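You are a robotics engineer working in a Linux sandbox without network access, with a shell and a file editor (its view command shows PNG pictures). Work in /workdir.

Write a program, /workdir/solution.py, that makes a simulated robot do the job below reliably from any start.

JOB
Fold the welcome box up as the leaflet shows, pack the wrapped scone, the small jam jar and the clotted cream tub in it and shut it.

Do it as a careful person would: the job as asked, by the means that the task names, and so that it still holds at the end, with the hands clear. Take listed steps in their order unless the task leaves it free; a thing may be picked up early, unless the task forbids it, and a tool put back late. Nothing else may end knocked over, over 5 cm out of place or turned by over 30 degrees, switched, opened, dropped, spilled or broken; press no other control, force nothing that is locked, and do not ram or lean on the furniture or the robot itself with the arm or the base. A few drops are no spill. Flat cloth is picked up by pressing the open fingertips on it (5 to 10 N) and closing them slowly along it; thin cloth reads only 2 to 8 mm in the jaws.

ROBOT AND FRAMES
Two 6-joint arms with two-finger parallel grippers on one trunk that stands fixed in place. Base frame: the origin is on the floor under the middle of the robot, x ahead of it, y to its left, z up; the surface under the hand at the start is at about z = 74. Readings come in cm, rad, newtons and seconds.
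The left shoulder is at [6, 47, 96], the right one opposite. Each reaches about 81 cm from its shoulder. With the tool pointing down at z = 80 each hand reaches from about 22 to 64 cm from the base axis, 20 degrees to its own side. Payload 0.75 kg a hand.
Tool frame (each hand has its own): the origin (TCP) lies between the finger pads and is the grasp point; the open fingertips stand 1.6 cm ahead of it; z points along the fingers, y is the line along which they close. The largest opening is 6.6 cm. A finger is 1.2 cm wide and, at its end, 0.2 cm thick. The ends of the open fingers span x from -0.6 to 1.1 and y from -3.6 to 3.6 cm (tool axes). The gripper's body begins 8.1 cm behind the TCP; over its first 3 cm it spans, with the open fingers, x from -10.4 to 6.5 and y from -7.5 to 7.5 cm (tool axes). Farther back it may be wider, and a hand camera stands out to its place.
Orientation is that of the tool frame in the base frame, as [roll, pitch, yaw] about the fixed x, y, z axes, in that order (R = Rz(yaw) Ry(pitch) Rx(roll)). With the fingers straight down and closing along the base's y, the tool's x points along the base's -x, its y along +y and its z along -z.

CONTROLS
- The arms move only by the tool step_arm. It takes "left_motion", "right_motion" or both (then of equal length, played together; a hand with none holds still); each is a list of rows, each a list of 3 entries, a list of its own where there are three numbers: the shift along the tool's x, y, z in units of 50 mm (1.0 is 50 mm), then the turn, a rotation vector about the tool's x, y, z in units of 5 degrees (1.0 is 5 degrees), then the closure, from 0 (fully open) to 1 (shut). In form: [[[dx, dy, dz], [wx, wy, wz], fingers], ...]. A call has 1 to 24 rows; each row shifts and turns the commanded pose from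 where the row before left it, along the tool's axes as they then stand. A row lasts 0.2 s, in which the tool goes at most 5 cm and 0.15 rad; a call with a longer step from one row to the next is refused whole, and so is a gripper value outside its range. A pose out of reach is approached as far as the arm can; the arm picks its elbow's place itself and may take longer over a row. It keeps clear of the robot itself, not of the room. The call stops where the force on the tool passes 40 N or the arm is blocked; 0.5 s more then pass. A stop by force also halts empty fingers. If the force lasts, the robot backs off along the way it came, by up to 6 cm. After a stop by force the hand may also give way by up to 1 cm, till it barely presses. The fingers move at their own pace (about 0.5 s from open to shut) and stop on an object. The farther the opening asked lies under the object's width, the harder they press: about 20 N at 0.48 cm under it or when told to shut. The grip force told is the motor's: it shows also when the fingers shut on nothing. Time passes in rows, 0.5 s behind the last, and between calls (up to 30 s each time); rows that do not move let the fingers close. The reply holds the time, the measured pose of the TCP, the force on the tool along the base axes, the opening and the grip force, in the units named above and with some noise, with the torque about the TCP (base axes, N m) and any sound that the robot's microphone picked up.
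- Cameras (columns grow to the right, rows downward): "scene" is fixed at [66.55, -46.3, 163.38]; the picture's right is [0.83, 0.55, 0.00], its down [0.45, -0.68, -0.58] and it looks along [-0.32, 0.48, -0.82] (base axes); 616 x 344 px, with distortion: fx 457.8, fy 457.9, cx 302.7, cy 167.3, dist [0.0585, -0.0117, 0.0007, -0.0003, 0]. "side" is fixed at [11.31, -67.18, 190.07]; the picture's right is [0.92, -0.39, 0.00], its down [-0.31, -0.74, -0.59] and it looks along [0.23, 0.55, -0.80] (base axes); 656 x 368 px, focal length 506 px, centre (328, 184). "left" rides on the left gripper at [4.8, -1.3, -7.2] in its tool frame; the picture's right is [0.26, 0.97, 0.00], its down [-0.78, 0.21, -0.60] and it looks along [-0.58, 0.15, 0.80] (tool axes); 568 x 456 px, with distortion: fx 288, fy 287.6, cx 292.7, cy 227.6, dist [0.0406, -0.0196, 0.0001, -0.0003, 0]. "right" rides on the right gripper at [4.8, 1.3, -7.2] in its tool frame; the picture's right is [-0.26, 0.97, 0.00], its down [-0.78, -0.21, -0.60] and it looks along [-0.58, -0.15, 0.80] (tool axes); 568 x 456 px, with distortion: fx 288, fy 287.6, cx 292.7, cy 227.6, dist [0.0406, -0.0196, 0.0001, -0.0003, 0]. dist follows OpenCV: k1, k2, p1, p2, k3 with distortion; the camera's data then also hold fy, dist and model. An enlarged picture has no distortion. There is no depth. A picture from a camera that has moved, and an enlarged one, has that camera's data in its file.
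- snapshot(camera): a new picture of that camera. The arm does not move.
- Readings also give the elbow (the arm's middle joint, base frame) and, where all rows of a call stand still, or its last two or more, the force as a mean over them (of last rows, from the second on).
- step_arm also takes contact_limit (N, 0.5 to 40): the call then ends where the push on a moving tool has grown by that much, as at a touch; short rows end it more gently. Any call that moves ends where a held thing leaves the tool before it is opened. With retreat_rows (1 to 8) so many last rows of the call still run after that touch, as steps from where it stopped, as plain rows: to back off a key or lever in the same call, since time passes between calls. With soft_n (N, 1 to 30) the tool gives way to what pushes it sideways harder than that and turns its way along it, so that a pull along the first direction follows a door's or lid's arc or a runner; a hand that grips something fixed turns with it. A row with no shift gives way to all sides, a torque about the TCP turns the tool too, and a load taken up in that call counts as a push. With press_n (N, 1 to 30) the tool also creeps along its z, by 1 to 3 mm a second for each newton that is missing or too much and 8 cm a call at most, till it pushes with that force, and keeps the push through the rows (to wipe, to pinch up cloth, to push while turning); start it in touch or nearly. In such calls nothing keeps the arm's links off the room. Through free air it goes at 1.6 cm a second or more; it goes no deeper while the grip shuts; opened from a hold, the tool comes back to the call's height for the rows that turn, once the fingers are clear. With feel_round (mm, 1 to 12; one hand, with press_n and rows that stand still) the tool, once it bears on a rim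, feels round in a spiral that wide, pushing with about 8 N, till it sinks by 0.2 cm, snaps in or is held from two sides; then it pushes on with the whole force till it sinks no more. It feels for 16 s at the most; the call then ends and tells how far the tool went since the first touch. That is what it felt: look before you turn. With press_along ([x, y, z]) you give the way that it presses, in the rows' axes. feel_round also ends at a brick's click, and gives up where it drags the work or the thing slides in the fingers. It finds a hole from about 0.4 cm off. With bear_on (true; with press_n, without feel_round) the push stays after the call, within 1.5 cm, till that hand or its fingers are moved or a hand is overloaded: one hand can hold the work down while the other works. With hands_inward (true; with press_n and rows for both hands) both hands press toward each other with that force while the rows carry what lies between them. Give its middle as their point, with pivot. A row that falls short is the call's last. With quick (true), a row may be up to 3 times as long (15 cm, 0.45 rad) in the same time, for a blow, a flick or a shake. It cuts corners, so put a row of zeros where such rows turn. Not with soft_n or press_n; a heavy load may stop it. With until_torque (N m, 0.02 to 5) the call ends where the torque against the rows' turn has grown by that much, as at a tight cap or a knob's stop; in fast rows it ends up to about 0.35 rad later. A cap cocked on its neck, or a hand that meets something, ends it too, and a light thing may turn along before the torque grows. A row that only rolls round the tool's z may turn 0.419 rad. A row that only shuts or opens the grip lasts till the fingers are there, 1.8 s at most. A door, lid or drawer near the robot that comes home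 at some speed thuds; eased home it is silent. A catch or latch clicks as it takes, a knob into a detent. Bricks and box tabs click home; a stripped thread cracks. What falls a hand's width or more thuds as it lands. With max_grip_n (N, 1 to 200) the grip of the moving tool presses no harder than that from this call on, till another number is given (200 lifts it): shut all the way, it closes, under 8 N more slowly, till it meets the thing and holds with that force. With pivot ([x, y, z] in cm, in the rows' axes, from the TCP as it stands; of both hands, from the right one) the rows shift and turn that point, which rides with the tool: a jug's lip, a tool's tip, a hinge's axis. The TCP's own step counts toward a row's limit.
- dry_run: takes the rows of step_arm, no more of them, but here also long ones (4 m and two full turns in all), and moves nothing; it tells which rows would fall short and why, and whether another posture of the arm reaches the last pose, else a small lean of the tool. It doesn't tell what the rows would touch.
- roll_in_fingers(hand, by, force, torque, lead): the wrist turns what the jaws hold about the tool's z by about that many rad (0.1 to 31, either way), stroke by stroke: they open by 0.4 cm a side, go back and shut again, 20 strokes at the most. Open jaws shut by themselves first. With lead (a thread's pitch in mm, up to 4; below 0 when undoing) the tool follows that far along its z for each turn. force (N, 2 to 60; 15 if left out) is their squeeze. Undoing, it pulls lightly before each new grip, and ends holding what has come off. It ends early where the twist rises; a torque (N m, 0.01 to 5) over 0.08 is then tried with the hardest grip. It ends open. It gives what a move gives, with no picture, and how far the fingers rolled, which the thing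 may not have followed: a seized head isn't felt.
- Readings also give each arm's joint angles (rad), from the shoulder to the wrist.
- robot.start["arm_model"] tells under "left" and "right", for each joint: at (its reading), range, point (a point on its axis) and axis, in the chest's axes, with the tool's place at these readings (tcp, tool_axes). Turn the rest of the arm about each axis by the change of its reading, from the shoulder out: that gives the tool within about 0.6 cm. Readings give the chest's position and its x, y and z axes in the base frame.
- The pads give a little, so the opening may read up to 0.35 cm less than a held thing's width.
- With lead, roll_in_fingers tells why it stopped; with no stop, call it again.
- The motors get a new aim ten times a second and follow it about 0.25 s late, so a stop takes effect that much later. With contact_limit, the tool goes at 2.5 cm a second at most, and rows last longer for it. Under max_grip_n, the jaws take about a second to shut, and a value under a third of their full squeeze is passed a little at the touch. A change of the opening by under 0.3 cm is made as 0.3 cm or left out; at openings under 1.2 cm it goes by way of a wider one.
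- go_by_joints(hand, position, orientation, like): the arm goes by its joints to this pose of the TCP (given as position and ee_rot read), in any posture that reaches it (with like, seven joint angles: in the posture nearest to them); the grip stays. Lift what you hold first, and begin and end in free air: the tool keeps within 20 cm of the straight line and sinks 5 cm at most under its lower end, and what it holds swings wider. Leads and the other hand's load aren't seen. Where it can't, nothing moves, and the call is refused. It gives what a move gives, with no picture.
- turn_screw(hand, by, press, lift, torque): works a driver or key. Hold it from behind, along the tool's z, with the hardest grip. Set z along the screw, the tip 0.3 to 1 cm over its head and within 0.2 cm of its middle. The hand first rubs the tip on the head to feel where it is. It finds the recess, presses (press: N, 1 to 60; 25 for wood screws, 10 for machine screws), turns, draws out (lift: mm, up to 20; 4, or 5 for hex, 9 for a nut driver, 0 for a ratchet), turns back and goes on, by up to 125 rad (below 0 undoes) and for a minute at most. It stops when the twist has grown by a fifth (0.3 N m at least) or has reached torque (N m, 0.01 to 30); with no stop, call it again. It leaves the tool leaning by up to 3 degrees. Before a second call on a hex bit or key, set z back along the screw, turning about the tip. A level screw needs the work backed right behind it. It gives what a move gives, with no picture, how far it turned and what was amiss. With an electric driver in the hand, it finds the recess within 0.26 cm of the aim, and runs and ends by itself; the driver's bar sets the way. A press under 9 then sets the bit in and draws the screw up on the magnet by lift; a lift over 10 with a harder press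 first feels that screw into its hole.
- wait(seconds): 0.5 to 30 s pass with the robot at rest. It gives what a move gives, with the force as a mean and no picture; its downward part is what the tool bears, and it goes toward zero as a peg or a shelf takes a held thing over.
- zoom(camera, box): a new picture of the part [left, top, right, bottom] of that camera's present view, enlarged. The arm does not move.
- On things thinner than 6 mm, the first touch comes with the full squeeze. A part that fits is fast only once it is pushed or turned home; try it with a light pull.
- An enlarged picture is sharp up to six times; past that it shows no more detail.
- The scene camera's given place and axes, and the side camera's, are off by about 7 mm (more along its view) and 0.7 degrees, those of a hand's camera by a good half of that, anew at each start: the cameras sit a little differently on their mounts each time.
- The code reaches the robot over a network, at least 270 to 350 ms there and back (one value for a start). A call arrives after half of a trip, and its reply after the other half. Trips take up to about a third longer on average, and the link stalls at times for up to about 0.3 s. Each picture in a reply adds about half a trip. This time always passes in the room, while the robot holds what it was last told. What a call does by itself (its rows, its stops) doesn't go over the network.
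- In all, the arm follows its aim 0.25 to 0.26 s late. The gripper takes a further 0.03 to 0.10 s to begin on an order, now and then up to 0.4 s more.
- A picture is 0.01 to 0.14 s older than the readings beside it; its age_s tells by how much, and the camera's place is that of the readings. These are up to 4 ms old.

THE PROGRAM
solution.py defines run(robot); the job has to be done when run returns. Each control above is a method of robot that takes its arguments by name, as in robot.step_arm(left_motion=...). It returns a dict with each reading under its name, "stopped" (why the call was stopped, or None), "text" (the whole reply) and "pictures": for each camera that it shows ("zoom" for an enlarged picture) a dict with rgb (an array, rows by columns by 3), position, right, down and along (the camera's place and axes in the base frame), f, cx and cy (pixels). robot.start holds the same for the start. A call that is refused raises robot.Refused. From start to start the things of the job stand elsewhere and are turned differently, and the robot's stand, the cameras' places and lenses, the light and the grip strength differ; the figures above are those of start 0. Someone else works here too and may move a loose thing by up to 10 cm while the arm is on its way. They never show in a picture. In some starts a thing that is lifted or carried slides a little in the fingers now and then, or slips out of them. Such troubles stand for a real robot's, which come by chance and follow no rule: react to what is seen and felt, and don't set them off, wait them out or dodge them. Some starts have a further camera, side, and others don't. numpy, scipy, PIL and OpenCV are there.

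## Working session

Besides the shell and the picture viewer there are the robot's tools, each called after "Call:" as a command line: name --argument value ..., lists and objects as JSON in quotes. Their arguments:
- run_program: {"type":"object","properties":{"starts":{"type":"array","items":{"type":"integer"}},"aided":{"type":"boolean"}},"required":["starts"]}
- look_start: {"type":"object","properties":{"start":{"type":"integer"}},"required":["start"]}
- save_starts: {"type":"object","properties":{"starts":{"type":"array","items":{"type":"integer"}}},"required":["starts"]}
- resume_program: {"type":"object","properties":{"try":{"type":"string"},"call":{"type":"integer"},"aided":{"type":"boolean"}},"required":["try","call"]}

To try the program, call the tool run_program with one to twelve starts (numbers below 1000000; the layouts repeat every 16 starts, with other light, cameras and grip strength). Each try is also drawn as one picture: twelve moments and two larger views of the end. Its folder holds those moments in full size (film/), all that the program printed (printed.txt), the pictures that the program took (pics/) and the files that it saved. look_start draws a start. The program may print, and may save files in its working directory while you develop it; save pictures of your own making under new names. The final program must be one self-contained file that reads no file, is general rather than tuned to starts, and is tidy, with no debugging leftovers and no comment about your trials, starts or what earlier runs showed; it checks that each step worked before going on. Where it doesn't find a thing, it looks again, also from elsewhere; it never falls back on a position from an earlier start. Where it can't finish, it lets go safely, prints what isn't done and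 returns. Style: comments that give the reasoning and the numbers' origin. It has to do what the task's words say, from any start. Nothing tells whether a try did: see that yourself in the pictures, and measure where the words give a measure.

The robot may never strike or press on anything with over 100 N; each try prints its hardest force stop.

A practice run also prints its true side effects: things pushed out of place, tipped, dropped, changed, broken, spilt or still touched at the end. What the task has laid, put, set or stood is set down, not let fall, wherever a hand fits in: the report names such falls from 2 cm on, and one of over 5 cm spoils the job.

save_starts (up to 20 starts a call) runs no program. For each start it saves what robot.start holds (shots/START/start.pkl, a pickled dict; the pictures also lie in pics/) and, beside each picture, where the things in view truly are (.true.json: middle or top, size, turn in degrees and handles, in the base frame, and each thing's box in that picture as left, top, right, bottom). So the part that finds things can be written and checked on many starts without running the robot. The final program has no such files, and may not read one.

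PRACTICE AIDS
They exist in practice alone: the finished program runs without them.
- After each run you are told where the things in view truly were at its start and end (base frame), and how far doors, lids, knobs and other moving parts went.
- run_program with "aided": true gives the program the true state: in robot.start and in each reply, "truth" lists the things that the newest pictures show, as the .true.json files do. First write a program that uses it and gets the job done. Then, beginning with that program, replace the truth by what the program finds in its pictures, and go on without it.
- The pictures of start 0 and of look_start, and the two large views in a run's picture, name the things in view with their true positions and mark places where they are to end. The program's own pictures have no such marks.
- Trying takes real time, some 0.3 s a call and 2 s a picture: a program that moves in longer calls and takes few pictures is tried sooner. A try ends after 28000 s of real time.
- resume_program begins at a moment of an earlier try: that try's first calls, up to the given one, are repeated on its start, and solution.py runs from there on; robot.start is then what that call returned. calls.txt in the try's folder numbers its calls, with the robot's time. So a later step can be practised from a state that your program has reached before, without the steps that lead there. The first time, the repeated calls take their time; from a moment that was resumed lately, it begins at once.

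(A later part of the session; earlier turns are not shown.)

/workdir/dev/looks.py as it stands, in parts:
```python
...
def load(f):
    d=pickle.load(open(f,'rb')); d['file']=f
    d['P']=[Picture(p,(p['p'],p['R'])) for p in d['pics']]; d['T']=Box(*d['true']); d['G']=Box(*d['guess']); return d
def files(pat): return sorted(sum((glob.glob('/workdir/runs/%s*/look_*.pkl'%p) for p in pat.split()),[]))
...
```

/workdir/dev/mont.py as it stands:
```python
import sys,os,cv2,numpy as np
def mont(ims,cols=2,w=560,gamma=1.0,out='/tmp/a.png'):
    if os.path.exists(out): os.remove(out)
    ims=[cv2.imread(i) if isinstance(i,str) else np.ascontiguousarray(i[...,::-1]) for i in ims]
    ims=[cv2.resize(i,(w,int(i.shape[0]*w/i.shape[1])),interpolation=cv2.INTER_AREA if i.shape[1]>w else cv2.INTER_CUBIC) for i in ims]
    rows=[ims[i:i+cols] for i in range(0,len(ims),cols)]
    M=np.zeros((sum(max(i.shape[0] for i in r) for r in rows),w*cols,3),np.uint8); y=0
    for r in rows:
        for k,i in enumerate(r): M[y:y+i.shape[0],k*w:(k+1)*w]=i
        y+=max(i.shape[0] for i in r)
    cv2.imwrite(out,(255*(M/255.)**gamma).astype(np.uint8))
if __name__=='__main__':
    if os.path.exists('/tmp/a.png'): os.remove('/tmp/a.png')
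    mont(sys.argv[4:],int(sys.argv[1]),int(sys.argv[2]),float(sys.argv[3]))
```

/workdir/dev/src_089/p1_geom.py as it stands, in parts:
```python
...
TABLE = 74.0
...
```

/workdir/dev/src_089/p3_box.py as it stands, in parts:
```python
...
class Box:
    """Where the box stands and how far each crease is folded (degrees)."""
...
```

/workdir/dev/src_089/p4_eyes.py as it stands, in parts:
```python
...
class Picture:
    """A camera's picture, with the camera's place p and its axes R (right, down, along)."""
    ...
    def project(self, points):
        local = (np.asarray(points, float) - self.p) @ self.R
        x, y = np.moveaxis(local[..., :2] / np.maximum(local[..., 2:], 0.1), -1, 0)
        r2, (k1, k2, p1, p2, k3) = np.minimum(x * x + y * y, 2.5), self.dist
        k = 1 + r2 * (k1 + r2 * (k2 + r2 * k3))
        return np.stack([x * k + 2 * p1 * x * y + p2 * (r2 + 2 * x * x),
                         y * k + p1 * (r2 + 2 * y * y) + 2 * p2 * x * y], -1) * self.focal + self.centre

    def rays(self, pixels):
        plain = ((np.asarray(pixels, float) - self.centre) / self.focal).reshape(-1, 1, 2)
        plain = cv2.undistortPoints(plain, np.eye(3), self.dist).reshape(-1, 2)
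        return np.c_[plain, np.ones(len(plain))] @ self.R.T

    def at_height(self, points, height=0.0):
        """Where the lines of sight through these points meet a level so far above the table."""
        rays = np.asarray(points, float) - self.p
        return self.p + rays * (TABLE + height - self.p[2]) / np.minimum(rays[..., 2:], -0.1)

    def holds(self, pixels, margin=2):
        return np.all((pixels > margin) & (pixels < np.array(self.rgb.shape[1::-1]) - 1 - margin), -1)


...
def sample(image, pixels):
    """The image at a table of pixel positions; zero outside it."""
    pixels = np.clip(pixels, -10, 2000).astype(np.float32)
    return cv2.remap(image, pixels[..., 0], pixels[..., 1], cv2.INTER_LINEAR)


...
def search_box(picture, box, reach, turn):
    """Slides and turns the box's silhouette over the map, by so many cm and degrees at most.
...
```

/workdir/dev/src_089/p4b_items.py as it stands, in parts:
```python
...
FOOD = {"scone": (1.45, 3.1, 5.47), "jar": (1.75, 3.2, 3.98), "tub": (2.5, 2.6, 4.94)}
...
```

View /tmp/a.png

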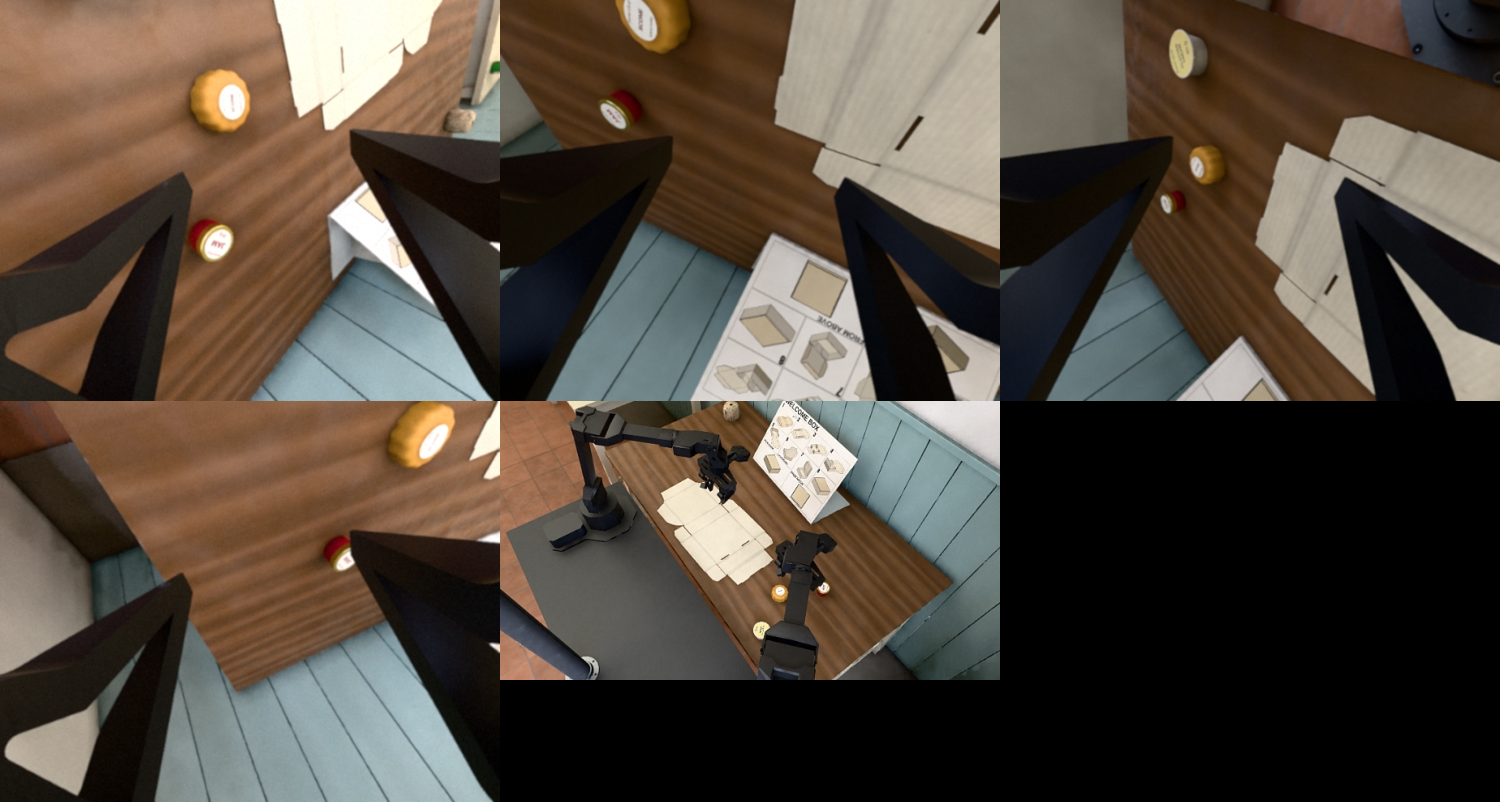

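```bash
cd /workdir; ls runs/089_start12/pics/*.png | sed 's/.*\///' | tr '\n' ' ' | cut -c1-900; sed -n 1,75p src/p4_eyes.py
```

```text
000_left.png 000_right.png 000_scene.png 000_side.png 001_scene.png 005_left.png 007_left.png 010_left.png 012_left.png 014_left.png 017_left.png 019_left.png 022_left.png 024_left.png 027_left.png 029_left.png 035_right.png 037_right.png 040_right.png 042_right.png 044_right.png 047_right.png 049_right.png 052_right.png 054_right.png 058_right.png 061_right.png 063_right.png 066_right.png 070_left.png 072_left.png 076_right.png 080_right.png 093_right.png 099_right.png 102_right.png 104_right.png 108_left.png 110_left.png 114_right.png 117_left.png 121_right.png 124_right.png 130_right.png 132_right.png 135_right.png 138_left.png 141_left.png 144_right.png 148_left.png 152_right.png 155_right.png 161_right.png 163_right.png 165_right.png 169_left.png 171_left.png 174_right.png 178_left.png 181_right.png 185_right.png 190_right.png 192_right.png 194_right.png 198_left.png 200_left.png 20


# ---------------------------------------------------------------- pictures

class Picture:
    """A camera's picture, with the camera's place p and its axes R (right, down, along)."""

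    def __init__(self, data, pose=None):
        self.p, self.R = pose or given_pose(data)
        self.focal = np.array([data["f"], data.get("fy", data["f"])], float)
        self.centre = np.array([data["cx"], data["cy"]], float)
        self.dist = np.array(data.get("dist", np.zeros(5)), float)
        self.rgb = cv2.GaussianBlur(np.asarray(data["rgb"], np.float32), (0, 0), 0.6)
        self.kind = card_or_wood(self.rgb)
        # The leaflet and the floor look like card, so card tells something only where the table is behind it.
        pixels = np.mgrid[:self.rgb.shape[0]:4, :self.rgb.shape[1]:4][::-1].transpose(1, 2, 0)
        x, y, _ = self.at_height(self.p + self.rays(pixels)).T
        table = np.float32((NEAR_X + 4 < x) & (x < FAR_X + 2) & (-30 < y) & (y < 55)).reshape(pixels.shape[:2])
        self.support = self.kind * np.where(self.kind > 0, cv2.resize(table, self.kind.shape[::-1]), 2)
        # Card reflects about four times as much blue as the wood and as its own cut edges do.
        self.blue = self.rgb[..., 2].copy()
        dark = self.rgb.max(2) < 0.23 * np.percentile(self.rgb[..., 0], 97)
        self.robot = cv2.dilate(cv2.morphologyEx(np.float32(dark), cv2.MORPH_OPEN, np.ones((6, 6))), np.ones((9, 9)))

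    def project(self, points):
        local = (np.asarray(points, float) - self.p) @ self.R
        x, y = np.moveaxis(local[..., :2] / np.maximum(local[..., 2:], 0.1), -1, 0)
        r2, (k1, k2, p1, p2, k3) = np.minimum(x * x + y * y, 2.5), self.dist
        k = 1 + r2 * (k1 + r2 * (k2 + r2 * k3))
        return np.stack([x * k + 2 * p1 * x * y + p2 * (r2 + 2 * x * x),
                         y * k + p1 * (r2 + 2 * y * y) + 2 * p2 * x * y], -1) * self.focal + self.centre

    def rays(self, pixels):
        plain = ((np.asarray(pixels, float) - self.centre) / self.focal).reshape(-1, 1, 2)
        plain = cv2.undistortPoints(plain, np.eye(3), self.dist).reshape(-1, 2)
        return np.c_[plain, np.ones(len(plain))] @ self.R.T

    def at_height(self, points, height=0.0):
        """Where the lines of sight through these points meet a level so far above the table."""
        rays = np.asarray(points, float) - self.p
        return self.p + rays * (TABLE + height - self.p[2]) / np.minimum(rays[..., 2:], -0.1)

    def holds(self, pixels, margin=2):
        return np.all((pixels > margin) & (pixels < np.array(self.rgb.shape[1::-1]) - 1 - margin), -1)


def given_pose(data):
    return np.array(data["position"], float), nearest_rotation(np.array([data["right"], data["down"], data["along"]]).T)


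def sample(image, pixels):
    """The image at a table of pixel positions; zero outside it."""
    pixels = np.clip(pixels, -10, 2000).astype(np.float32)
    return cv2.remap(image, pixels[..., 0], pixels[..., 1], cv2.INTER_LINEAR)


def card_or_wood(rgb):
    """+1 for card, -1 for the table's wood and 0 for what is neither, such as the dark robot.
    Card reflects about 0.9 times as much green as red and the wood about 0.7 times, in light and shade."""
    red, green, blue = np.moveaxis(rgb + 1, -1, 0)
    ratio = green / red
    card = np.clip((ratio - 0.80) / 0.04, 0, 1) * np.clip((green - 60) / 30, 0, 1) * (blue < green) * (ratio < 1.04)
    wood = np.clip((0.82 - ratio) / 0.04, 0, 1) * np.clip((red - 35) / 15, 0, 1)
    return (card - wood).astype(np.float32)


# A map of the table: base x by base y, in cells of 0.4 cm.
CELL = 0.4
MAP = np.moveaxis(np.mgrid[5:85:CELL, -60:80:CELL, TABLE:TABLE + 1][..., 0], 0, -1)


def cells(points):
    """Column and row on the map."""
    return ((np.asarray(points)[..., :2] - MAP[0, 0, :2]) / CELL)[..., ::-1]
```

```bash
cd /workdir; python3 dev/mont.py 3 500 1.0 runs/089_start12/pics/{080,093,099}_right.png; python3 - <<'E'
from PIL import Image; import numpy as np
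a=np.asarray(Image.open('/workdir/runs/089_start12/pics/093_right.png').convert('RGB')); print(a.shape)
E
```

```text
(456, 568, 3)
```

View /tmp/a.png

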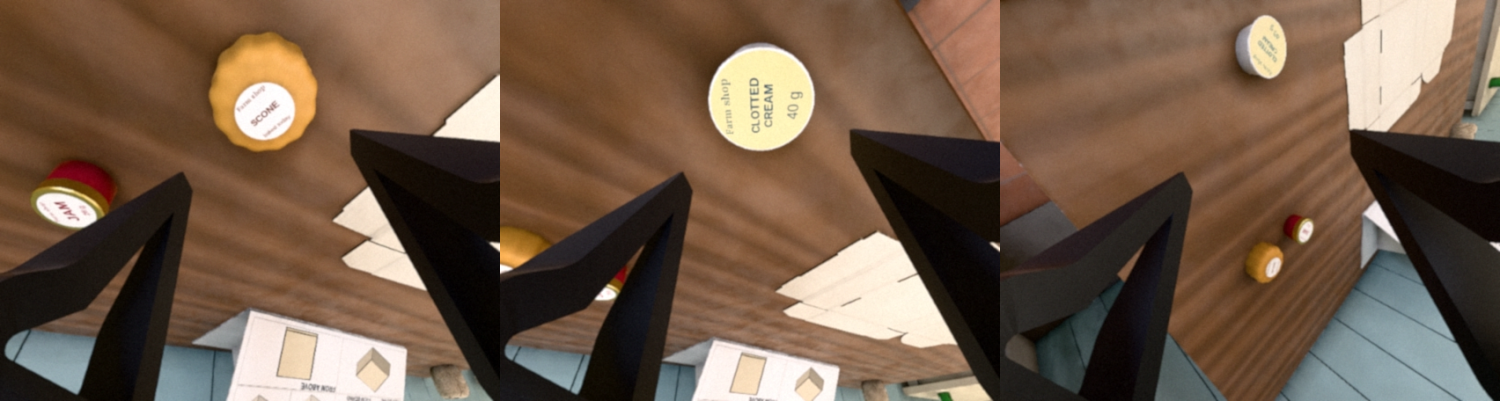

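```bash
cd /workdir; ls shots | wc -l; ls shots | sort -n | tr '\n' ' '; ls shots/0 shots/0/pics 2>/dev/null | head -20; cat dev/looks.py; python3 - <<'E'
from PIL import Image; import numpy as np
a=np.asarray(Image.open('/workdir/runs/089_start12/pics/093_right.png').convert('RGB')).astype(float)
print('tub',np.median(a[70:150,320:345].reshape(-1,3),0),'card',np.median(a[300:330,400:440].reshape(-1,3),0),'wood',np.median(a[180:220,240:340].reshape(-1,3),0))
a=np.asarray(Image.open('/workdir/runs/089_start12/pics/080_right.png').convert('RGB')).astype(float)
print('white',np.median(a[110:140,285:320].reshape(-1,3),0))
E
```

```text
16
0 1 2 3 4 5 6 7 8 9 10 11 12 13 14 15 shots/0:
pics
start.pkl

shots/0/pics:
000_left.json
000_left.png
000_left.true.json
000_right.json
000_right.png
000_right.true.json
000_scene.json
000_scene.png
000_scene.true.json
000_side.json
000_side.png
000_side.true.json
import pickle,glob,sys,time
from PIL import Image
exec(''.join(open(f).read() for f in sorted(glob.glob('/workdir/src/p[1-5]*.py'))))
np.set_printoptions(precision=2,suppress=True,linewidth=200)
def load(f):
    d=pickle.load(open(f,'rb')); d['file']=f
    d['P']=[Picture(p,(p['p'],p['R'])) for p in d['pics']]; d['T']=Box(*d['true']); d['G']=Box(*d['guess']); return d
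def files(pat): return sorted(sum((glob.glob('/workdir/runs/%s*/look_*.pkl'%p) for p in pat.split()),[]))
def tile(ims,cols,out='/tmp/a.png'):
    ims=list(ims)
    while len(ims)%cols: ims.append(ims[0]*0)
    Image.fromarray(np.vstack([np.hstack(ims[i:i+cols]) for i in range(0,len(ims),cols)])).save(out)
def overlay(pic,box,raw):
    img=np.ascontiguousarray(raw).copy(); img[(pic.robot>0)]//=2; img[...,2][pic.robot>0]+=60
    pan,at,px,nr=rims(pic,box); e=edge_offsets(pic,px,nr,2)
    for p,n,v in zip(px,nr,e): cv2.circle(img,tuple(np.round(p).astype(int)),1,(0,255,0) if abs(v)<1.5 else (255,0,0),-1)
    return img
SH={v:''.join(w[0] for w in v.split()) if ' ' in v else v for v in PANELS}
tub [254. 242. 181.] card [255. 239. 219.] wood [142. 100.  69.]
white [254. 250. 250.]
```

```bash
cd /workdir; cat > dev/cols.py <<'E'
import json,re
exec(open('/workdir/dev/looks.py').read())
from collections import defaultdict
S=defaultdict(list)
def disc(pic,c,r0,r1,z):
    a=np.linspace(0,6.28,24)[:,None]; r=np.linspace(r0,r1,5)[None]
    pts=np.stack([c[0]+r*np.cos(a),c[1]+r*np.sin(a),0*a*r+z],-1); px=pic.project(pts)
    if not pic.holds(px).all() or ((pts[0,0]-pic.p)@pic.R)[2]<3: return None
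    v=sample(pic.rgb,px).reshape(-1,3)
    if (v.max(1)<50).mean()>0.05: return None
    return np.median(v,0)
for f in files('08'):
    try: d=pickle.load(open(f,'rb'))
    except: continue
    if int(f[-8:-4])>700 : continue
    for k,p in enumerate(d['pics']):
        pic=Picture(p,(p['p'],p['R']))
        st=re.search(r'start(\d+)',f).group(1); side='L' if pic.p[1]>8 else 'R'
        if len(d['pics'])==2: side='LR'[k]
        else: continue
        for n,c in d['items'].items():
            v=disc(pic,c,0.3*FOOD[n][0],0.75*FOOD[n][0],TABLE+FOOD[n][1])
            if v is not None: S[int(st),side,n].append(v)
        m=(pic.support>0.9); S[int(st),side,'card'].append(np.median(pic.rgb[m],0))
        m=(pic.kind<-0.9); S[int(st),side,'wood'].append(np.median(pic.rgb[m],0))
for st,side in sorted({k[:2] for k in S}):
    t='%2d %s '%(st,side)
    for n in ('tub','scone','jar','card','wood'):
        v=np.array(S.get((st,side,n),[]))
        if len(v): m=np.median(v,0); t+='| %s %3.0f g%.2f b%.2f '%(n[0],m[1],m[1]/m[0],m[2]/m[1])
        else: t+='|                   '
    print(t)
E
python3 dev/cols.py
```

```text
 0 L | t 198 g0.96 b0.67 | s 212 g0.99 b0.95 | j 222 g0.98 b0.92 | c 194 g0.98 b0.89 | w  64 g0.71 b0.59 
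 0 R | t 196 g0.91 b0.71 | s 205 g0.95 b0.92 | j 205 g0.93 b0.94 | c 181 g0.91 b0.86 | w  70 g0.71 b0.67 
 1 L | t 203 g0.94 b0.63 | s 210 g0.96 b0.88 | j 222 g0.97 b0.91 | c 198 g0.96 b0.85 | w  64 g0.71 b0.52 
 1 R | t 213 g0.95 b0.66 | s 230 g0.99 b0.93 | j 210 g0.99 b0.94 | c 178 g0.97 b0.87 | w  60 g0.71 b0.53 
 2 L | t 194 g0.91 b0.66 | s 202 g0.94 b0.90 | j 196 g0.92 b0.91 | c 165 g0.91 b0.85 | w  56 g0.65 b0.50 
 2 R | t 190 g0.89 b0.68 | s 206 g0.93 b0.89 | j 213 g0.93 b0.91 | c 173 g0.90 b0.83 | w  55 g0.64 b0.47 
 3 L | t 185 g0.97 b0.65 | s 193 g0.98 b0.92 | j 185 g0.98 b0.92 | c 167 g0.98 b0.88 | w  57 g0.68 b0.52 
 3 R | t 207 g0.90 b0.66 | s 216 g0.92 b0.91 | j 216 g0.91 b0.91 | c 204 g0.91 b0.86 | w  72 g0.65 b0.59 
 4 L | t 164 g0.90 b0.67 | s 183 g0.94 b0.90 | j 187 g0.94 b0.92 | c 150 g0.91 b0.84 | w  50 g0.65 b0.46 
 4 R | t 227 g0.93 b0.64 | s 248 g0.99 b0.93 | j 230 g0.96 b0.93 | c 194 g0.94 b0.86 | w  73 g0.70 b0.55 
 5 L | t 191 g0.89 b0.63 | s 210 g0.93 b0.90 | j 206 g0.91 b0.90 | c 176 g0.90 b0.83 | w  64 g0.66 b0.53 
 5 R | t 212 g0.89 b0.63 | s 226 g0.93 b0.89 | j 228 g0.93 b0.90 | c 186 g0.91 b0.83 | w  66 g0.67 b0.53 
 6 L | t 193 g0.93 b0.64 | s 195 g0.98 b0.91 | j 192 g0.95 b0.92 | c 175 g0.95 b0.87 | w  63 g0.69 b0.55 
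 6 R | t 175 g0.92 b0.64 | s 176 g0.96 b0.92 | j 182 g0.96 b0.93 | c 154 g0.95 b0.86 | w  51 g0.67 b0.53 
 7 L | t 172 g0.90 b0.66 | s 182 g0.95 b0.92 | j 184 g0.94 b0.92 | c 157 g0.92 b0.86 | w  52 g0.65 b0.51 
 7 R | t 217 g0.89 b0.64 | s 246 g0.98 b0.92 | j 233 g0.93 b0.92 | c 218 g0.90 b0.85 | w  75 g0.68 b0.64 
 8 L | t 181 g0.92 b0.65 | s 214 g0.94 b0.89 | j 203 g0.94 b0.91 | c 181 g0.92 b0.84 | w  64 g0.67 b0.53 
 8 R | t 204 g0.94 b0.66 | s 222 g0.98 b0.93 | j 214 g0.98 b0.93 | c 177 g0.95 b0.86 | w  62 g0.68 b0.53 
 9 L | t 193 g0.90 b0.76 | s 200 g0.91 b0.88 | j 199 g0.90 b0.89 | c 184 g0.90 b0.85 | w  62 g0.66 b0.53 
 9 R | t 199 g0.92 b0.66 | s 200 g0.95 b0.94 | j 205 g0.95 b0.95 | c 171 g0.92 b0.87 | w  57 g0.67 b0.59 
10 L | t 183 g0.89 b0.63 | s 220 g0.94 b0.89 | j 202 g0.93 b0.91 | c nan gnan bnan | w  65 g0.66 b0.45 
10 R | t 194 g0.88 b0.63 | s 216 g0.92 b0.88 | j 205 g0.91 b0.89 | c nan gnan bnan | w  61 g0.64 b0.43 
11 L | t 172 g0.86 b0.61 | s 191 g0.89 b0.85 | j 185 g0.87 b0.85 | c 159 g0.87 b0.79 | w  60 g0.63 b0.42 
11 R | t 185 g0.88 b0.60 | s 205 g0.92 b0.86 | j 203 g0.92 b0.86 | c 180 g0.90 b0.80 | w  68 g0.68 b0.49 
12 L |                   | s 182 g0.95 b0.95 | j 168 g0.92 b0.95 | c 176 g0.94 b0.89 | w  57 g0.68 b0.57 
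12 R |                   |                   |                   | c 237 g0.93 b0.91 | w  88 g0.71 b0.70 
13 L | t 170 g0.91 b0.64 | s 187 g0.93 b0.90 | j 181 g0.92 b0.92 | c 157 g0.93 b0.85 | w  53 g0.66 b0.50 
13 R | t 183 g0.91 b0.64 | s 203 g0.94 b0.91 | j 201 g0.94 b0.92 | c 163 g0.91 b0.84 | w  55 g0.66 b0.52 
14 L | t 172 g0.89 b0.63 | s 183 g0.92 b0.89 | j 176 g0.92 b0.90 | c 156 g0.91 b0.82 | w  51 g0.64 b0.41 
14 R | t 169 g0.88 b0.60 | s 179 g0.93 b0.88 | j 182 g0.93 b0.89 | c 157 g0.90 b0.81 | w  55 g0.66 b0.47 
15 L | t 169 g0.89 b0.61 | s 161 g0.93 b0.89 | j 165 g0.91 b0.89 | c 163 g0.91 b0.83 | w  49 g0.63 b0.42 
15 R | t 222 g0.91 b0.66 | s 234 g0.96 b0.91 | j 234 g0.96 b0.91 | c 210 g0.93 b0.85 | w  69 g0.69 b0.55 
numpy/_core/fromnumeric.py:3860: RuntimeWarning: Mean of empty slice.
  return _methods._mean(a, axis=axis, dtype=dtype,
numpy/_core/_methods.py:136: RuntimeWarning: invalid value encountered in divide
  ret = um.true_divide(
```

Call:
save_starts --starts '[100,101,102,103,104,105,106,107,108,109,110,111,112,113,114,115,116,117,118,119]'

```text
shots/100: start.pkl, pics/000_scene.true.json, pics/000_right.true.json, pics/000_left.true.json, pics/000_side.true.json
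shots/101: start.pkl, pics/000_scene.true.json, pics/000_right.true.json, pics/000_left.true.json, pics/000_side.true.json
shots/102: start.pkl, pics/000_scene.true.json, pics/000_right.true.json, pics/000_left.true.json, pics/000_side.true.json
shots/103: start.pkl, pics/000_scene.true.json, pics/000_right.true.json, pics/000_left.true.json, pics/000_side.true.json
shots/104: start.pkl, pics/000_scene.true.json, pics/000_right.true.json, pics/000_left.true.json, pics/000_side.true.json
shots/105: start.pkl, pics/000_scene.true.json, pics/000_right.true.json, pics/000_left.true.json, pics/000_side.true.json
shots/106: start.pkl, pics/000_scene.true.json, pics/000_right.true.json, pics/000_left.true.json, pics/000_side.true.json
shots/107: start.pkl, pics/000_scene.true.json, pics/000_right.true.json, pics/000_left.true.json, pics/000_side.true.json
shots/108: start.pkl, pics/000_scene.true.json, pics/000_right.true.json, pics/000_left.true.json, pics/000_side.true.json
shots/109: start.pkl, pics/000_scene.true.json, pics/000_right.true.json, pics/000_left.true.json, pics/000_side.true.json
shots/110: start.pkl, pics/000_scene.true.json, pics/000_right.true.json, pics/000_left.true.json, pics/000_side.true.json
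shots/111: start.pkl, pics/000_scene.true.json, pics/000_right.true.json, pics/000_left.true.json, pics/000_side.true.json
shots/112: start.pkl, pics/000_scene.true.json, pics/000_right.true.json, pics/000_left.true.json, pics/000_side.true.json
shots/113: start.pkl, pics/000_scene.true.json, pics/000_right.true.json, pics/000_left.true.json, pics/000_side.true.json
shots/114: start.pkl, pics/000_scene.true.json, pics/000_right.true.json, pics/000_left.true.json, pics/000_side.true.json
shots/115: start.pkl, pics/000_scene.true.json, pics/000_right.true.json, pics/000_left.true.json, pics/000_side.true.json
shots/116: start.pkl, pics/000_scene.true.json, pics/000_right.true.json, pics/000_left.true.json, pics/000_side.true.json
shots/117: start.pkl, pics/000_scene.true.json, pics/000_right.true.json, pics/000_left.true.json, pics/000_side.true.json
shots/118: start.pkl, pics/000_scene.true.json, pics/000_right.true.json, pics/000_left.true.json, pics/000_side.true.json
shots/119: start.pkl, pics/000_scene.true.json, pics/000_right.true.json, pics/000_left.true.json, pics/000_side.true.json
```

Call:
save_starts --starts '[120,121,122,123,124,125,126,127,128,129,130,131,132,133,134,135,136,137,138,139]'

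```text
shots/120: start.pkl, pics/000_scene.true.json, pics/000_right.true.json, pics/000_left.true.json, pics/000_side.true.json
shots/121: start.pkl, pics/000_scene.true.json, pics/000_right.true.json, pics/000_left.true.json, pics/000_side.true.json
shots/122: start.pkl, pics/000_scene.true.json, pics/000_right.true.json, pics/000_left.true.json, pics/000_side.true.json
shots/123: start.pkl, pics/000_scene.true.json, pics/000_right.true.json, pics/000_left.true.json, pics/000_side.true.json
shots/124: start.pkl, pics/000_scene.true.json, pics/000_right.true.json, pics/000_left.true.json, pics/000_side.true.json
shots/125: start.pkl, pics/000_scene.true.json, pics/000_right.true.json, pics/000_left.true.json, pics/000_side.true.json
shots/126: start.pkl, pics/000_scene.true.json, pics/000_right.true.json, pics/000_left.true.json, pics/000_side.true.json
shots/127: start.pkl, pics/000_scene.true.json, pics/000_right.true.json, pics/000_left.true.json, pics/000_side.true.json
shots/128: start.pkl, pics/000_scene.true.json, pics/000_right.true.json, pics/000_left.true.json, pics/000_side.true.json
shots/129: start.pkl, pics/000_scene.true.json, pics/000_right.true.json, pics/000_left.true.json, pics/000_side.true.json
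shots/130: start.pkl, pics/000_scene.true.json, pics/000_right.true.json, pics/000_left.true.json, pics/000_side.true.json
shots/131: start.pkl, pics/000_scene.true.json, pics/000_right.true.json, pics/000_left.true.json, pics/000_side.true.json
shots/132: start.pkl, pics/000_scene.true.json, pics/000_right.true.json, pics/000_left.true.json, pics/000_side.true.json
shots/133: start.pkl, pics/000_scene.true.json, pics/000_right.true.json, pics/000_left.true.json, pics/000_side.true.json
shots/134: start.pkl, pics/000_scene.true.json, pics/000_right.true.json, pics/000_left.true.json, pics/000_side.true.json
shots/135: start.pkl, pics/000_scene.true.json, pics/000_right.true.json, pics/000_left.true.json, pics/000_side.true.json
shots/136: start.pkl, pics/000_scene.true.json, pics/000_right.true.json, pics/000_left.true.json, pics/000_side.true.json
shots/137: start.pkl, pics/000_scene.true.json, pics/000_right.true.json, pics/000_left.true.json, pics/000_side.true.json
shots/138: start.pkl, pics/000_scene.true.json, pics/000_right.true.json, pics/000_left.true.json, pics/000_side.true.json
shots/139: start.pkl, pics/000_scene.true.json, pics/000_right.true.json, pics/000_left.true.json, pics/000_side.true.json
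```

```bash
cd /workdir; sed -n 75,340p src/p4_eyes.py
```

```text
# ---------------------------------------------------------------- seeing the box

def edge_samples():
    """Points every 0.6 cm along the panels' outlines: panel, place on the blank, way out of the
    panel, and whether the edge is a cut one rather than a crease."""
    rows, outlines = [], [np.float32(outline) for _, outline, _, _ in PANELS.values()]
    for index, corners in enumerate(outlines):
        for a, b in zip(corners, np.roll(corners, -1, 0)):
            length, out = np.linalg.norm(b - a), unit([b[1] - a[1], a[0] - b[0]])
            out *= np.sign(out @ (a - corners.mean(0)))
            for at in a + np.outer(np.arange(0.35, length - 0.3, 0.6), b - a) / length:
                # The inner wall's tabs and the flap's thumb notch are not part of the outlines.
                if not (at[1] < -19.1 and 2.6 < abs(at[0]) < 6.8 or at[1] > 33 and abs(at[0]) < 1.8):
                    cut = all(cv2.pointPolygonTest(other, tuple(at + 0.05 * out), False) < 0 for other in outlines)
                    rows.append((index, *at, BOARD / 2, *out, 0, cut))
    rows = np.array(rows)
    return rows[:, 0].astype(int), rows[:, 1:4], rows[:, 4:7], rows[:, 7] > 0


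def lineage(name):
    return [name] + lineage(PANELS[name][0]) if name != "base" else []


EDGE_PANEL, EDGE_AT, EDGE_OUT, EDGE_CUT = edge_samples()
CORNERS = np.array([(*at, BOARD / 2) for _, outline, _, _ in PANELS.values() for at in outline])
CORNER_PANEL = np.repeat(range(len(PANELS)), [len(outline) for _, outline, _, _ in PANELS.values()])
# Which creases (columns) carry which panels (rows).
CARRIES = np.array([[crease in lineage(name) for crease in PANELS] for name in PANELS])


def placings(box):
    """All panels' rotations and shifts from the flat blank to the base frame."""
    R, t = map(np.array, zip(*map(box.placing, PANELS)))
    return box.axes @ R, box.point(t)


def outline_points(box):
    R, t = placings(box)
    return np.einsum("nij,nj->ni", R[EDGE_PANEL], EDGE_AT) + t[EDGE_PANEL]


def card_depth(placed, eye, rays):
    """How many times its length each ray goes until it meets card; infinite where it does not."""
    depth = np.full(len(rays), np.inf)
    for R, t, (_, outline, _, _) in zip(*placed, PANELS.values()):
        start, way, corners = (eye - t) @ R, rays @ R, np.array(outline)
        reach = (BOARD / 2 - start[2]) / np.where(np.abs(way[:, 2]) < 1e-6, 1e-6, way[:, 2])
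        normals = (np.roll(corners, -1, 0) - corners)[:, ::-1] * (1, -1)
        sides = normals @ (start[:2] + reach[:, None] * way[:, :2]).T - np.sum(normals * corners, 1, keepdims=True)
        hit = (np.all(sides > 0, 0) | np.all(sides < 0, 0)) & (reach > 0)
        depth[hit] = np.minimum(depth, reach)[hit]
    return depth


def search_box(picture, box, reach, turn):
    """Slides and turns the box's silhouette over the map, by so many cm and degrees at most.
    Gives the best place and the share of the silhouette and its surroundings that bears it out."""
    seen = sample(picture.kind, picture.project(MAP))
    best, margin = (-1, box), int(reach / CELL) + 1
    for yaw in box.yaw + np.arange(-turn, turn + 0.1, 2.0):
        turned = Box(*box.origin[:2], yaw, box.folds)
        shape = np.zeros(MAP.shape[:2], np.uint8)
        for name, (_, outline, _, _) in PANELS.items():
            corners = picture.at_height(turned.point(turned.on(name, np.c_[outline, np.full(len(outline), BOARD)])))
            cv2.fillConvexPoly(shape, np.round(np.clip(cells(corners), -999, 999) * 16).astype(np.int32), 1, shift=4)
        # Only a band of 2 cm on either side of the outline tells where the box is.
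        band = np.ones((11, 11), np.uint8)
        pattern = 2.0 * shape - cv2.erode(shape, band) - cv2.dilate(shape, band)
        x, y, w, h = cv2.boundingRect((pattern != 0).astype(np.uint8))
        around = np.pad(seen, margin)[y:y + h + 2 * margin, x:x + w + 2 * margin]
        scores = cv2.matchTemplate(around, pattern[y:y + h, x:x + w].astype(np.float32), cv2.TM_CCORR)
        _, score, _, at = cv2.minMaxLoc(scores / np.abs(pattern).sum())
        if score > best[0]:
            best = score, Box(*(box.origin[:2] + (np.array(at[::-1]) - margin) * CELL), yaw, box.folds)
    return best[::-1]


def rims(picture, box, every=1):
    """The points where card should give way to the table or to a cut edge, which is brown too:
    their panels, places and pixels, and the way from card to brown in the picture."""
    placed, panel = placings(box), EDGE_PANEL[::every]
    R = placed[0][panel]
    at, out = np.einsum("nij,nj->ni", R, EDGE_AT[::every]) + placed[1][panel], np.einsum("nij,nj->ni", R, EDGE_OUT[::every])
    sight = at - picture.p
    pixel = np.linalg.norm(sight, axis=1, keepdims=True) / picture.focal[0]
    face = -R[:, :, 2] * np.sign(np.sum(R[:, :, 2] * sight, 1, keepdims=True))
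    # One pixel's step across the edge and out of the panel, square to the line of sight.
    across = np.cross(sight, np.cross(face, out))
    across *= np.sign(np.sum(across * out, 1, keepdims=True)) * pixel / np.linalg.norm(across, axis=1, keepdims=True)
    near, far = at + face * BOARD / 2, at - face * BOARD / 2
    strip = EDGE_CUT[::every] & (np.sum((far - near) * across, 1) > 1.5 * pixel[:, 0] ** 2)
    probes = np.array([at, at - 3 * across, at + 3 * across, at + 6 * across])
    depth = card_depth(placed, picture.p, probes.reshape(-1, 3) - picture.p).reshape(4, -1)
    # A probe is free unless other card lies in front of the edge or, inside the panel, in front of the panel.
    expected = np.ones_like(depth)
    expected[1] = np.clip(np.sum(face * sight, 1) / np.sum(face * (sight - 3 * across), 1), 0.93, 1)
    free, card = (expected - depth) * np.linalg.norm(sight, axis=1) < [[0.1], [0.6], [0.3], [0.3]], depth < np.inf
    first = free[0] & free[1] & free[2] & card[1] & (strip | ~card[2] & ~card[3])
    second = free[0] & free[2] & strip & card[2] & card[3]
    panel, at = np.r_[panel[first], panel[second]], np.r_[near[first], far[second]]
    pixels = picture.project(at)
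    along = picture.project(at + 0.05 * np.cross(face, out)[np.r_[np.flatnonzero(first), np.flatnonzero(second)]]) - pixels
    normal = along[:, ::-1] * (1, -1) / (np.linalg.norm(along, axis=1, keepdims=True) + 1e-9)
    normal *= np.sign(np.sum(normal * (picture.project(at + np.r_[across[first], -across[second]]) - pixels), 1, keepdims=True))
    keep = picture.holds(pixels, 5)
    keep[keep] = picture.robot[tuple(np.int32(pixels[keep]).T[::-1])] == 0
    return panel[keep], at[keep], pixels[keep], normal[keep]


def edge_offsets(picture, pixels, normal, reach):
    """How many pixels along each normal the nearest clear step from card to brown lies, or NaN."""
    if not len(pixels):
        return np.zeros(0)
    steps = np.arange(-reach - 2, reach + 2.1, 0.5)
    line = pixels[:, None] + steps[:, None] * normal[:, None]
    # Lines side by side even out the flutes that show in a cut edge.
    blue = np.mean([sample(picture.blue, line + k * normal[:, None, ::-1] * (1, -1)) for k in (-3, -1.5, 0, 1.5, 3)], 0)
    pale = np.log(blue + 15)
    steps, slope = steps[3:-3], blue[:, 1:-5] - blue[:, 5:-1]
    clear = (pale[:, :-6] - pale[:, 6:] > 0.22) & (sample(picture.robot, line) == 0)[:, 3:-3] & picture.holds(line[:, 3:-3], 3)
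    before, peak, after = slope[:, :-2], slope[:, 1:-1], slope[:, 2:]
    found = clear[:, 1:-1] & (peak >= before) & (peak > after)
    offset = steps[1:-1] + 0.25 * (before - after) / np.minimum(before - 2 * peak + after, -1e-3)
    nearest = np.where(found, np.abs(offset), np.inf).argmin(1)
    return np.where(found.any(1), offset[np.arange(len(line)), nearest], np.nan)


def evidence(pictures, box, slack=2.5):
    """How well the pictures bear a box out. Each rim point counts 1 if it is seen in its place and
    -0.3 if not; within the silhouette, card counts for the box and wood against it."""
    total, (R, t) = 0.0, placings(box)
    corners = np.einsum("nij,nj->ni", R[CORNER_PANEL], CORNERS) + t[CORNER_PANEL]
    for picture in pictures:
        offsets = edge_offsets(picture, *rims(picture, box, 2)[2:], slack)
        total += np.nansum(1 - 0.5 * (offsets / slack) ** 2) - 0.3 * np.isnan(offsets).sum()
        shape, pixels = np.zeros(picture.kind.shape, np.uint8), np.int32(np.clip(picture.project(corners), -999, 1999) * 16)
        for panel in range(len(PANELS)):
            cv2.fillConvexPoly(shape, pixels[CORNER_PANEL == panel], 1, shift=4)
        total += picture.support[shape > 0].sum() / 60
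    return total


def fit_box(pictures, box, doubt, reaches=(10, 6, 4, 3, 2)):
    """Adjusts the box's place and folds to the pictures; doubt tells by how many degrees each
    fold may be off. Gives the box and, for each panel, how many points were expected and found."""
    count = len(PANELS)
    # The place, the folds, and for each picture the camera's turn, its height and the glare in pixels.
    prior = np.r_[2.0, 2.0, 0.1, np.radians([doubt[name] for name in PANELS]), np.tile([0.005] * 3 + [0.12, 0.4], len(pictures))]
    moved = np.zeros(len(prior))
    for reach in reaches:
        (R, t), rows, errors, panels = placings(box), [], [], []
        hinges = [(0, 0, 0, 0, 0, 0) if crease is None else (*crease, AXIS_Z, out[1], -out[0], 0) for _, _, crease, out in PANELS.values()]
        pivots, axes = np.einsum("nij,nkj->kni", R, np.reshape(hinges, (-1, 2, 3)))
        for k, picture in enumerate(pictures):
            own = slice(3 + count + 5 * k, 8 + count + 5 * k)
            seen = copy(picture)
            seen.p, seen.R = picture.p + UP * moved[own][3], from_vector(moved[own][:3]) @ picture.R
            panel, at, pixels, normal = rims(seen, box)
            rates, J = pixel_rates(seen, at, normal), np.zeros((len(at), len(prior)))
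            J[:, :2], J[:, 2] = rates[:, :2], np.cross(at - box.origin, rates)[:, 2]
            J[:, 3:3 + count] = np.einsum("nki,ni->nk", np.cross(axes, at[:, None] - pivots - t), rates) * CARRIES[panel]
            J[:, own] = np.c_[np.cross(rates, at - seen.p), -rates[:, 2], np.ones(len(at))]
            rows.append(J), panels.append(panel), errors.append(edge_offsets(seen, pixels, normal, reach) - moved[own][4])
        J, error, panel = map(np.concatenate, (rows, errors, panels))
        found = ~np.isnan(error)
        step, _ = robust_step(J[found], error[found], max(0.7, reach / 4), prior, moved)
        moved += step
        box = Box(*(box.origin[:2] + step[:2]), box.yaw + np.degrees(step[2]),
                  {name: box.folds[name] + np.degrees(turn) for name, turn in zip(PANELS, step[3:])})
    return box, np.array([np.bincount(panel, weights, count) for weights in (None, np.abs(error) < 1.3)])


def track(pictures, guesses, worked):
    """Fits the guesses to the pictures, searching round them for the folds that were worked on.
    The first guess is the likeliest. Gives the best box and the share of its rims that was found."""
    def placed(box):
        return fit_box(pictures, box, dict.fromkeys(PANELS, 0.01))[0]

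    fits = [placed(guess) for guess in guesses]
    best = max(fits, key=partial(evidence, pictures))
    # A fit may settle on the wrong one of two edges that lie side by side, so it is also begun from beside the best.
    best = max([best] + [placed(Box(*(best.origin[:2] + by), best.yaw, best.folds)) for by in ((0.9, 0), (-0.9, 0), (0, 0.9), (0, -0.9))],
               key=partial(evidence, pictures))
    results = []
    for rank, folds in enumerate({tuple(guess.folds.values()): guess.folds for guess in guesses}.values()):
        def worth(box):
            # Where a panel is hidden and nothing tells, the guess stands.
            return evidence(pictures, box) - 0.15 * sum(abs(box.folds[name] - folds[name]) for name in worked) - 6 * (rank > 0)

        boxes = [max([best.but(**folds)] + [fit for fit, guess in zip(fits, guesses) if guess.folds == folds], key=worth)] * 2
        for name in worked:
            angles = [a for a in folds[name] + np.arange(-30, 31, 5.0) if a > -3 or name.endswith(" ear")]
            boxes[1] = max((boxes[1].but(**{name: a}) for a in angles), key=worth)
        # Folds that are told as exactly 0 or 90 degrees are untouched or locked.
        known = {name: angle for name, angle in folds.items() if angle in (0, 90) and name not in worked}
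        doubt = {name: 4.0 if name in worked else 0.01 if name in known else 1.0 for name in PANELS}
        for box in boxes:
            box, (expected, found) = fit_box(pictures, box, doubt, (4, 3, 2))
            results.append((worth(box), box.but(**known), found.sum() / (expected.sum() + 15)))
    return max(results, key=lambda result: result[0])[1:]


def pixel_rates(picture, at, normal):
    """How fast points move along their normals in the picture as they move along the base axes."""
    pixels = picture.project(at)
    return np.stack([np.sum((picture.project(at + 0.01 * axis) - pixels) * normal, 1) / 0.01 for axis in np.eye(3)], 1)


def locate_camera(picture, box):
    """Moves the picture's camera until the flat box fits. Gives the covariance of its shift and
    turn, or None if too little of the outline was found."""
    prior, moved = np.array([1.5] * 3 + [0.06] * 3 + [0.5]), np.zeros(7)
    for reach in (20, 12, 7, 4, 3, 3):
        _, at, pixels, normal = rims(picture, box)
        if len(at) < 40:
            return None
        # The last unknown is how far blur and glare seem to widen the card, in pixels.
        error = edge_offsets(picture, pixels, normal, reach) - moved[6]
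        found = ~np.isnan(error)
        rates = pixel_rates(picture, at, normal)
        J = np.c_[-rates, np.cross(rates, at - picture.p), np.ones(len(at))][found]
        step, information = robust_step(J, error[found], max(0.5, reach / 5), prior, moved)
        moved += step
        picture.p, picture.R = picture.p + step[:3], from_vector(step[3:6]) @ picture.R
    close = np.abs(error[found]) < 1
    return np.linalg.inv(information)[:6, :6] if close.sum() >= 40 and close.mean() > 0.8 else None


def robust_step(J, error, scale, prior, moved):
    """A least-squares step that discounts errors beyond the scale, and its information matrix."""
    step = np.zeros(len(prior))
    for _ in range(6):
        weights = 1 / (scale ** 2 + (error - J @ step) ** 2)
        information = J.T @ (weights[:, None] * J) + np.diag(prior ** -2.0)
        step = np.linalg.solve(information, J.T @ (weights * error) - moved / prior ** 2)
    return step, information


def calibrate(views, box):
    """Fits the joints' offsets, the hand cameras' mounts and the flat box's place to views
    (arm, joint readings, camera pose seen from the box, covariance). Gives the box and each
    view's misfit in standard deviations."""
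    arms = list(dict.fromkeys(view[0] for view in views))
    # The readings are some degrees off, the mounts some millimetres and tenths of a degree.
    prior = np.r_[[5.0, 5.0, 5.0], np.tile([0.02, 0.02, 0.02, 0.04, 0.04, 0.06] + [0.3, 0.3, 0.5] + [0.006] * 3, len(arms))]
    # From one pose to the next, the arm's play adds about 0.03 cm and 0.1 degrees.
    play = np.diag([0.03] * 3 + [0.0017] * 3) ** 2
    whiten = [np.linalg.inv(np.linalg.cholesky(view[3] + play)) for view in views]

    def misfits(x):
        placed = Box(*(np.r_[box.origin[:2], box.yaw] + x[:3]), box.folds)
        for arm, values in zip(arms, x[3:].reshape(-1, 12)):
            arm.zero, arm.mount_error = values[:6], values[6:]
        errors = []
        for (arm, q, (p, R), _), white in zip(views, whiten):
            at, axes = arm.camera(q)
            errors.append(white @ np.r_[placed.point(p) - at, to_vector(placed.axes @ R @ axes.T)])
        return placed, np.array(errors)

    x = least_squares(lambda x: np.r_[misfits(x)[1].ravel(), x / prior], np.zeros(len(prior)),
                      x_scale=prior, loss="soft_l1", f_scale=2).x
    placed, errors = misfits(x)
    return placed, np.sqrt(np.mean(errors ** 2, 1))
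```

```bash
cd /workdir; cat > dev/cols2.py <<'E'
import json,re,os
exec(open('/workdir/dev/looks.py').read())
rows=[]
NM={'wrapped scone':'scone','small jam jar':'jar','clotted cream tub':'tub'}
for d in sorted(glob.glob('/workdir/shots/*'),key=lambda s:int(os.path.basename(s))):
    st=pickle.load(open(d+'/start.pkl','rb'))
    T={}
    for c in ('left','right','scene'):
        t=json.load(open(f'{d}/pics/000_{c}.true.json')); t=t if isinstance(t,list) else t.get('things',t)
        T.update({x['name']:x for x in t})
    b=T['welcome box']; box=Box(*b['centre'][:2],b['yaw'])
    for c in ('left','right','scene'):
        pic=Picture(st['pictures'][c]); rgb=pic.rgb
        found,score=search_box(pic,Box(38,15,0),22,44) if c=='scene' else (None,0)
        r,g,bl=np.moveaxis(rgb+1,-1,0)
        px=np.mgrid[:rgb.shape[0],:rgb.shape[1]][::-1].transpose(1,2,0)[::3,::3]
        w=pic.at_height(pic.p+pic.rays(px)); loc=(w-box.origin)@box.axes; v=rgb[::3,::3].reshape(-1,3)
        lit=v.max(1)>45
        card=(abs(loc[:,0])<8)&(loc[:,1]>-12)&(loc[:,1]<25)&(v.max(1)>100)
        wood=(w[:,0]>28)&(w[:,0]<52)&(w[:,1]>-28)&(w[:,1]<45)&((abs(loc[:,0])>17)|(loc[:,1]<-23))&lit
        k=pic.kind[::3,::3].ravel()
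        f=lambda m:(np.median(v[m],0) if m.sum()>30 else np.full(3,np.nan))
        C,W=f(card),f(wood)
        rows.append((int(os.path.basename(d)),c,C[1],C[1]/C[0],C[2]/C[1],np.mean(k[card]>0.9) if card.sum()>30 else np.nan,W[1],W[1]/W[0],W[2]/W[1],np.mean(k[wood]<-0.9) if wood.sum()>30 else np.nan, score, np.linalg.norm(found.origin-box.origin) if found else 0))
A=np.array([r[2:] for r in rows]); names='cG cg/r cb/g card_ok wG wg/r wb/g wood_ok score err'.split()
hand=np.array([r[1]!='scene' for r in rows])
for nm,m in (('hand',hand),('scene',~hand)):
    print(nm)
    for i,n in enumerate(names): print('  %8s'%n,np.nanpercentile(A[m,i],[0,3,10,50,90,97,100]).round(2))
for i in (0,):
    o=np.argsort(-np.nan_to_num(A[:,i]))[:8]
    for k in o: print(rows[k][:2],A[k].round(2))
o=np.argsort(np.nan_to_num(A[:,3],nan=9))[:5]
for k in o: print('card',rows[k][:2],A[k].round(2))
o=np.argsort(np.nan_to_num(A[:,7],nan=9))[:6]
for k in o: print('wood',rows[k][:2],A[k].round(2))
E
python3 dev/cols2.py 2>&1 | tail -50
```

```text
hand
        cG [148.66 161.21 174.15 205.34 234.64 248.48 254.33]
      cg/r [0.82 0.87 0.9  0.93 0.98 1.   1.04]
      cb/g [0.79 0.8  0.83 0.86 0.91 0.93 1.  ]
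   card_ok [0.   0.95 0.99 1.   1.   1.   1.  ]
        wG [ 42.11  45.88  51.26  73.63  98.65 109.57 137.21]
      wg/r [0.59 0.6  0.63 0.69 0.74 0.76 0.81]
      wb/g [0.28 0.35 0.42 0.61 0.72 0.78 0.8 ]
   wood_ok [0.08 0.61 0.86 0.94 1.   1.   1.  ]
     score [0. 0. 0. 0. 0. 0. 0.]
       err [0. 0. 0. 0. 0. 0. 0.]
scene
        cG [149.19 159.38 173.86 199.44 229.83 239.95 254.19]
      cg/r [0.84 0.88 0.9  0.93 0.96 0.97 1.  ]
      cb/g [0.79 0.81 0.83 0.86 0.9  0.91 0.92]
   card_ok [0.98 0.99 1.   1.   1.   1.   1.  ]
        wG [ 46.03  50.73  52.58  66.88  84.53  98.49 141.5 ]
      wg/r [0.6  0.61 0.63 0.68 0.74 0.79 0.85]
      wb/g [0.36 0.39 0.45 0.62 0.74 0.79 0.82]
   wood_ok [0.25 0.48 0.57 0.92 0.98 0.98 1.  ]
     score [0.5  0.56 0.62 0.83 0.91 0.91 0.92]
       err [0.1  0.27 0.47 1.17 2.11 2.86 3.26]
(110, 'right') [254.33   1.     1.     0.62 137.21   0.81   0.8    0.08   0.     0.  ]
(131, 'scene') [254.19   1.     0.92   1.   141.5    0.77   0.79   0.67   0.7    0.6 ]
(116, 'right') [252.85   0.99   0.8    0.99  92.66   0.65   0.57   0.96   0.     0.  ]
(104, 'right') [250.16   0.98   0.87   0.99 101.2    0.74   0.67   0.83   0.     0.  ]
(15, 'right') [248.67   0.98   0.85   0.99  92.13   0.7    0.63   0.92   0.     0.  ]
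(5, 'right') [247.43   0.97   0.85   1.    98.6    0.71   0.66   0.95   0.     0.  ]
(109, 'scene') [247.12   0.97   0.88   1.   103.2    0.72   0.68   0.8    0.82   1.8 ]
(7, 'right') [246.75   0.97   0.87   0.99  84.37   0.67   0.6    0.96   0.     0.  ]
card (131, 'left') [196.8    0.82   0.8    0.    69.27   0.6    0.51   0.99   0.     0.  ]
card (110, 'left') [220.23   1.04   0.94   0.54    nan    nan    nan    nan   0.     0.  ]
card (110, 'right') [254.33   1.     1.     0.62 137.21   0.81   0.8    0.08   0.     0.  ]
card (138, 'left') [226.68   0.96   0.89   0.95  78.84   0.72   0.67   0.84   0.     0.  ]
card (132, 'scene') [207.17   0.84   0.82   0.98  66.35   0.6    0.45   0.92   0.86   0.76]
wood (110, 'right') [254.33   1.     1.     0.62 137.21   0.81   0.8    0.08   0.     0.  ]
wood (101, 'scene') [170.18   0.94   0.85   1.    80.76   0.81   0.82   0.25   0.5    0.57]
wood (11, 'scene') [218.58   0.88   0.82   0.99  67.41   0.85   0.75   0.43   0.62   3.26]
wood (117, 'left') [190.84   0.96   0.88   1.    84.3    0.78   0.8    0.44   0.     0.  ]
wood (115, 'scene') [196.81   0.93   0.83   1.    95.05   0.78   0.78   0.51   0.79   0.82]
wood (117, 'right') [232.     0.98   0.91   1.    98.85   0.78   0.78   0.52   0.     0.  ]
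```

```bash
cd /workdir; python3 dev/mont.py 4 380 1.0 shots/110/pics/000_{left,right}.png shots/131/pics/000_{left,right}.png shots/117/pics/000_{left,right}.png shots/116/pics/000_{left,right}.png shots/{110,131,117,101}/pics/000_scene.png
```

```text
(no output)
```

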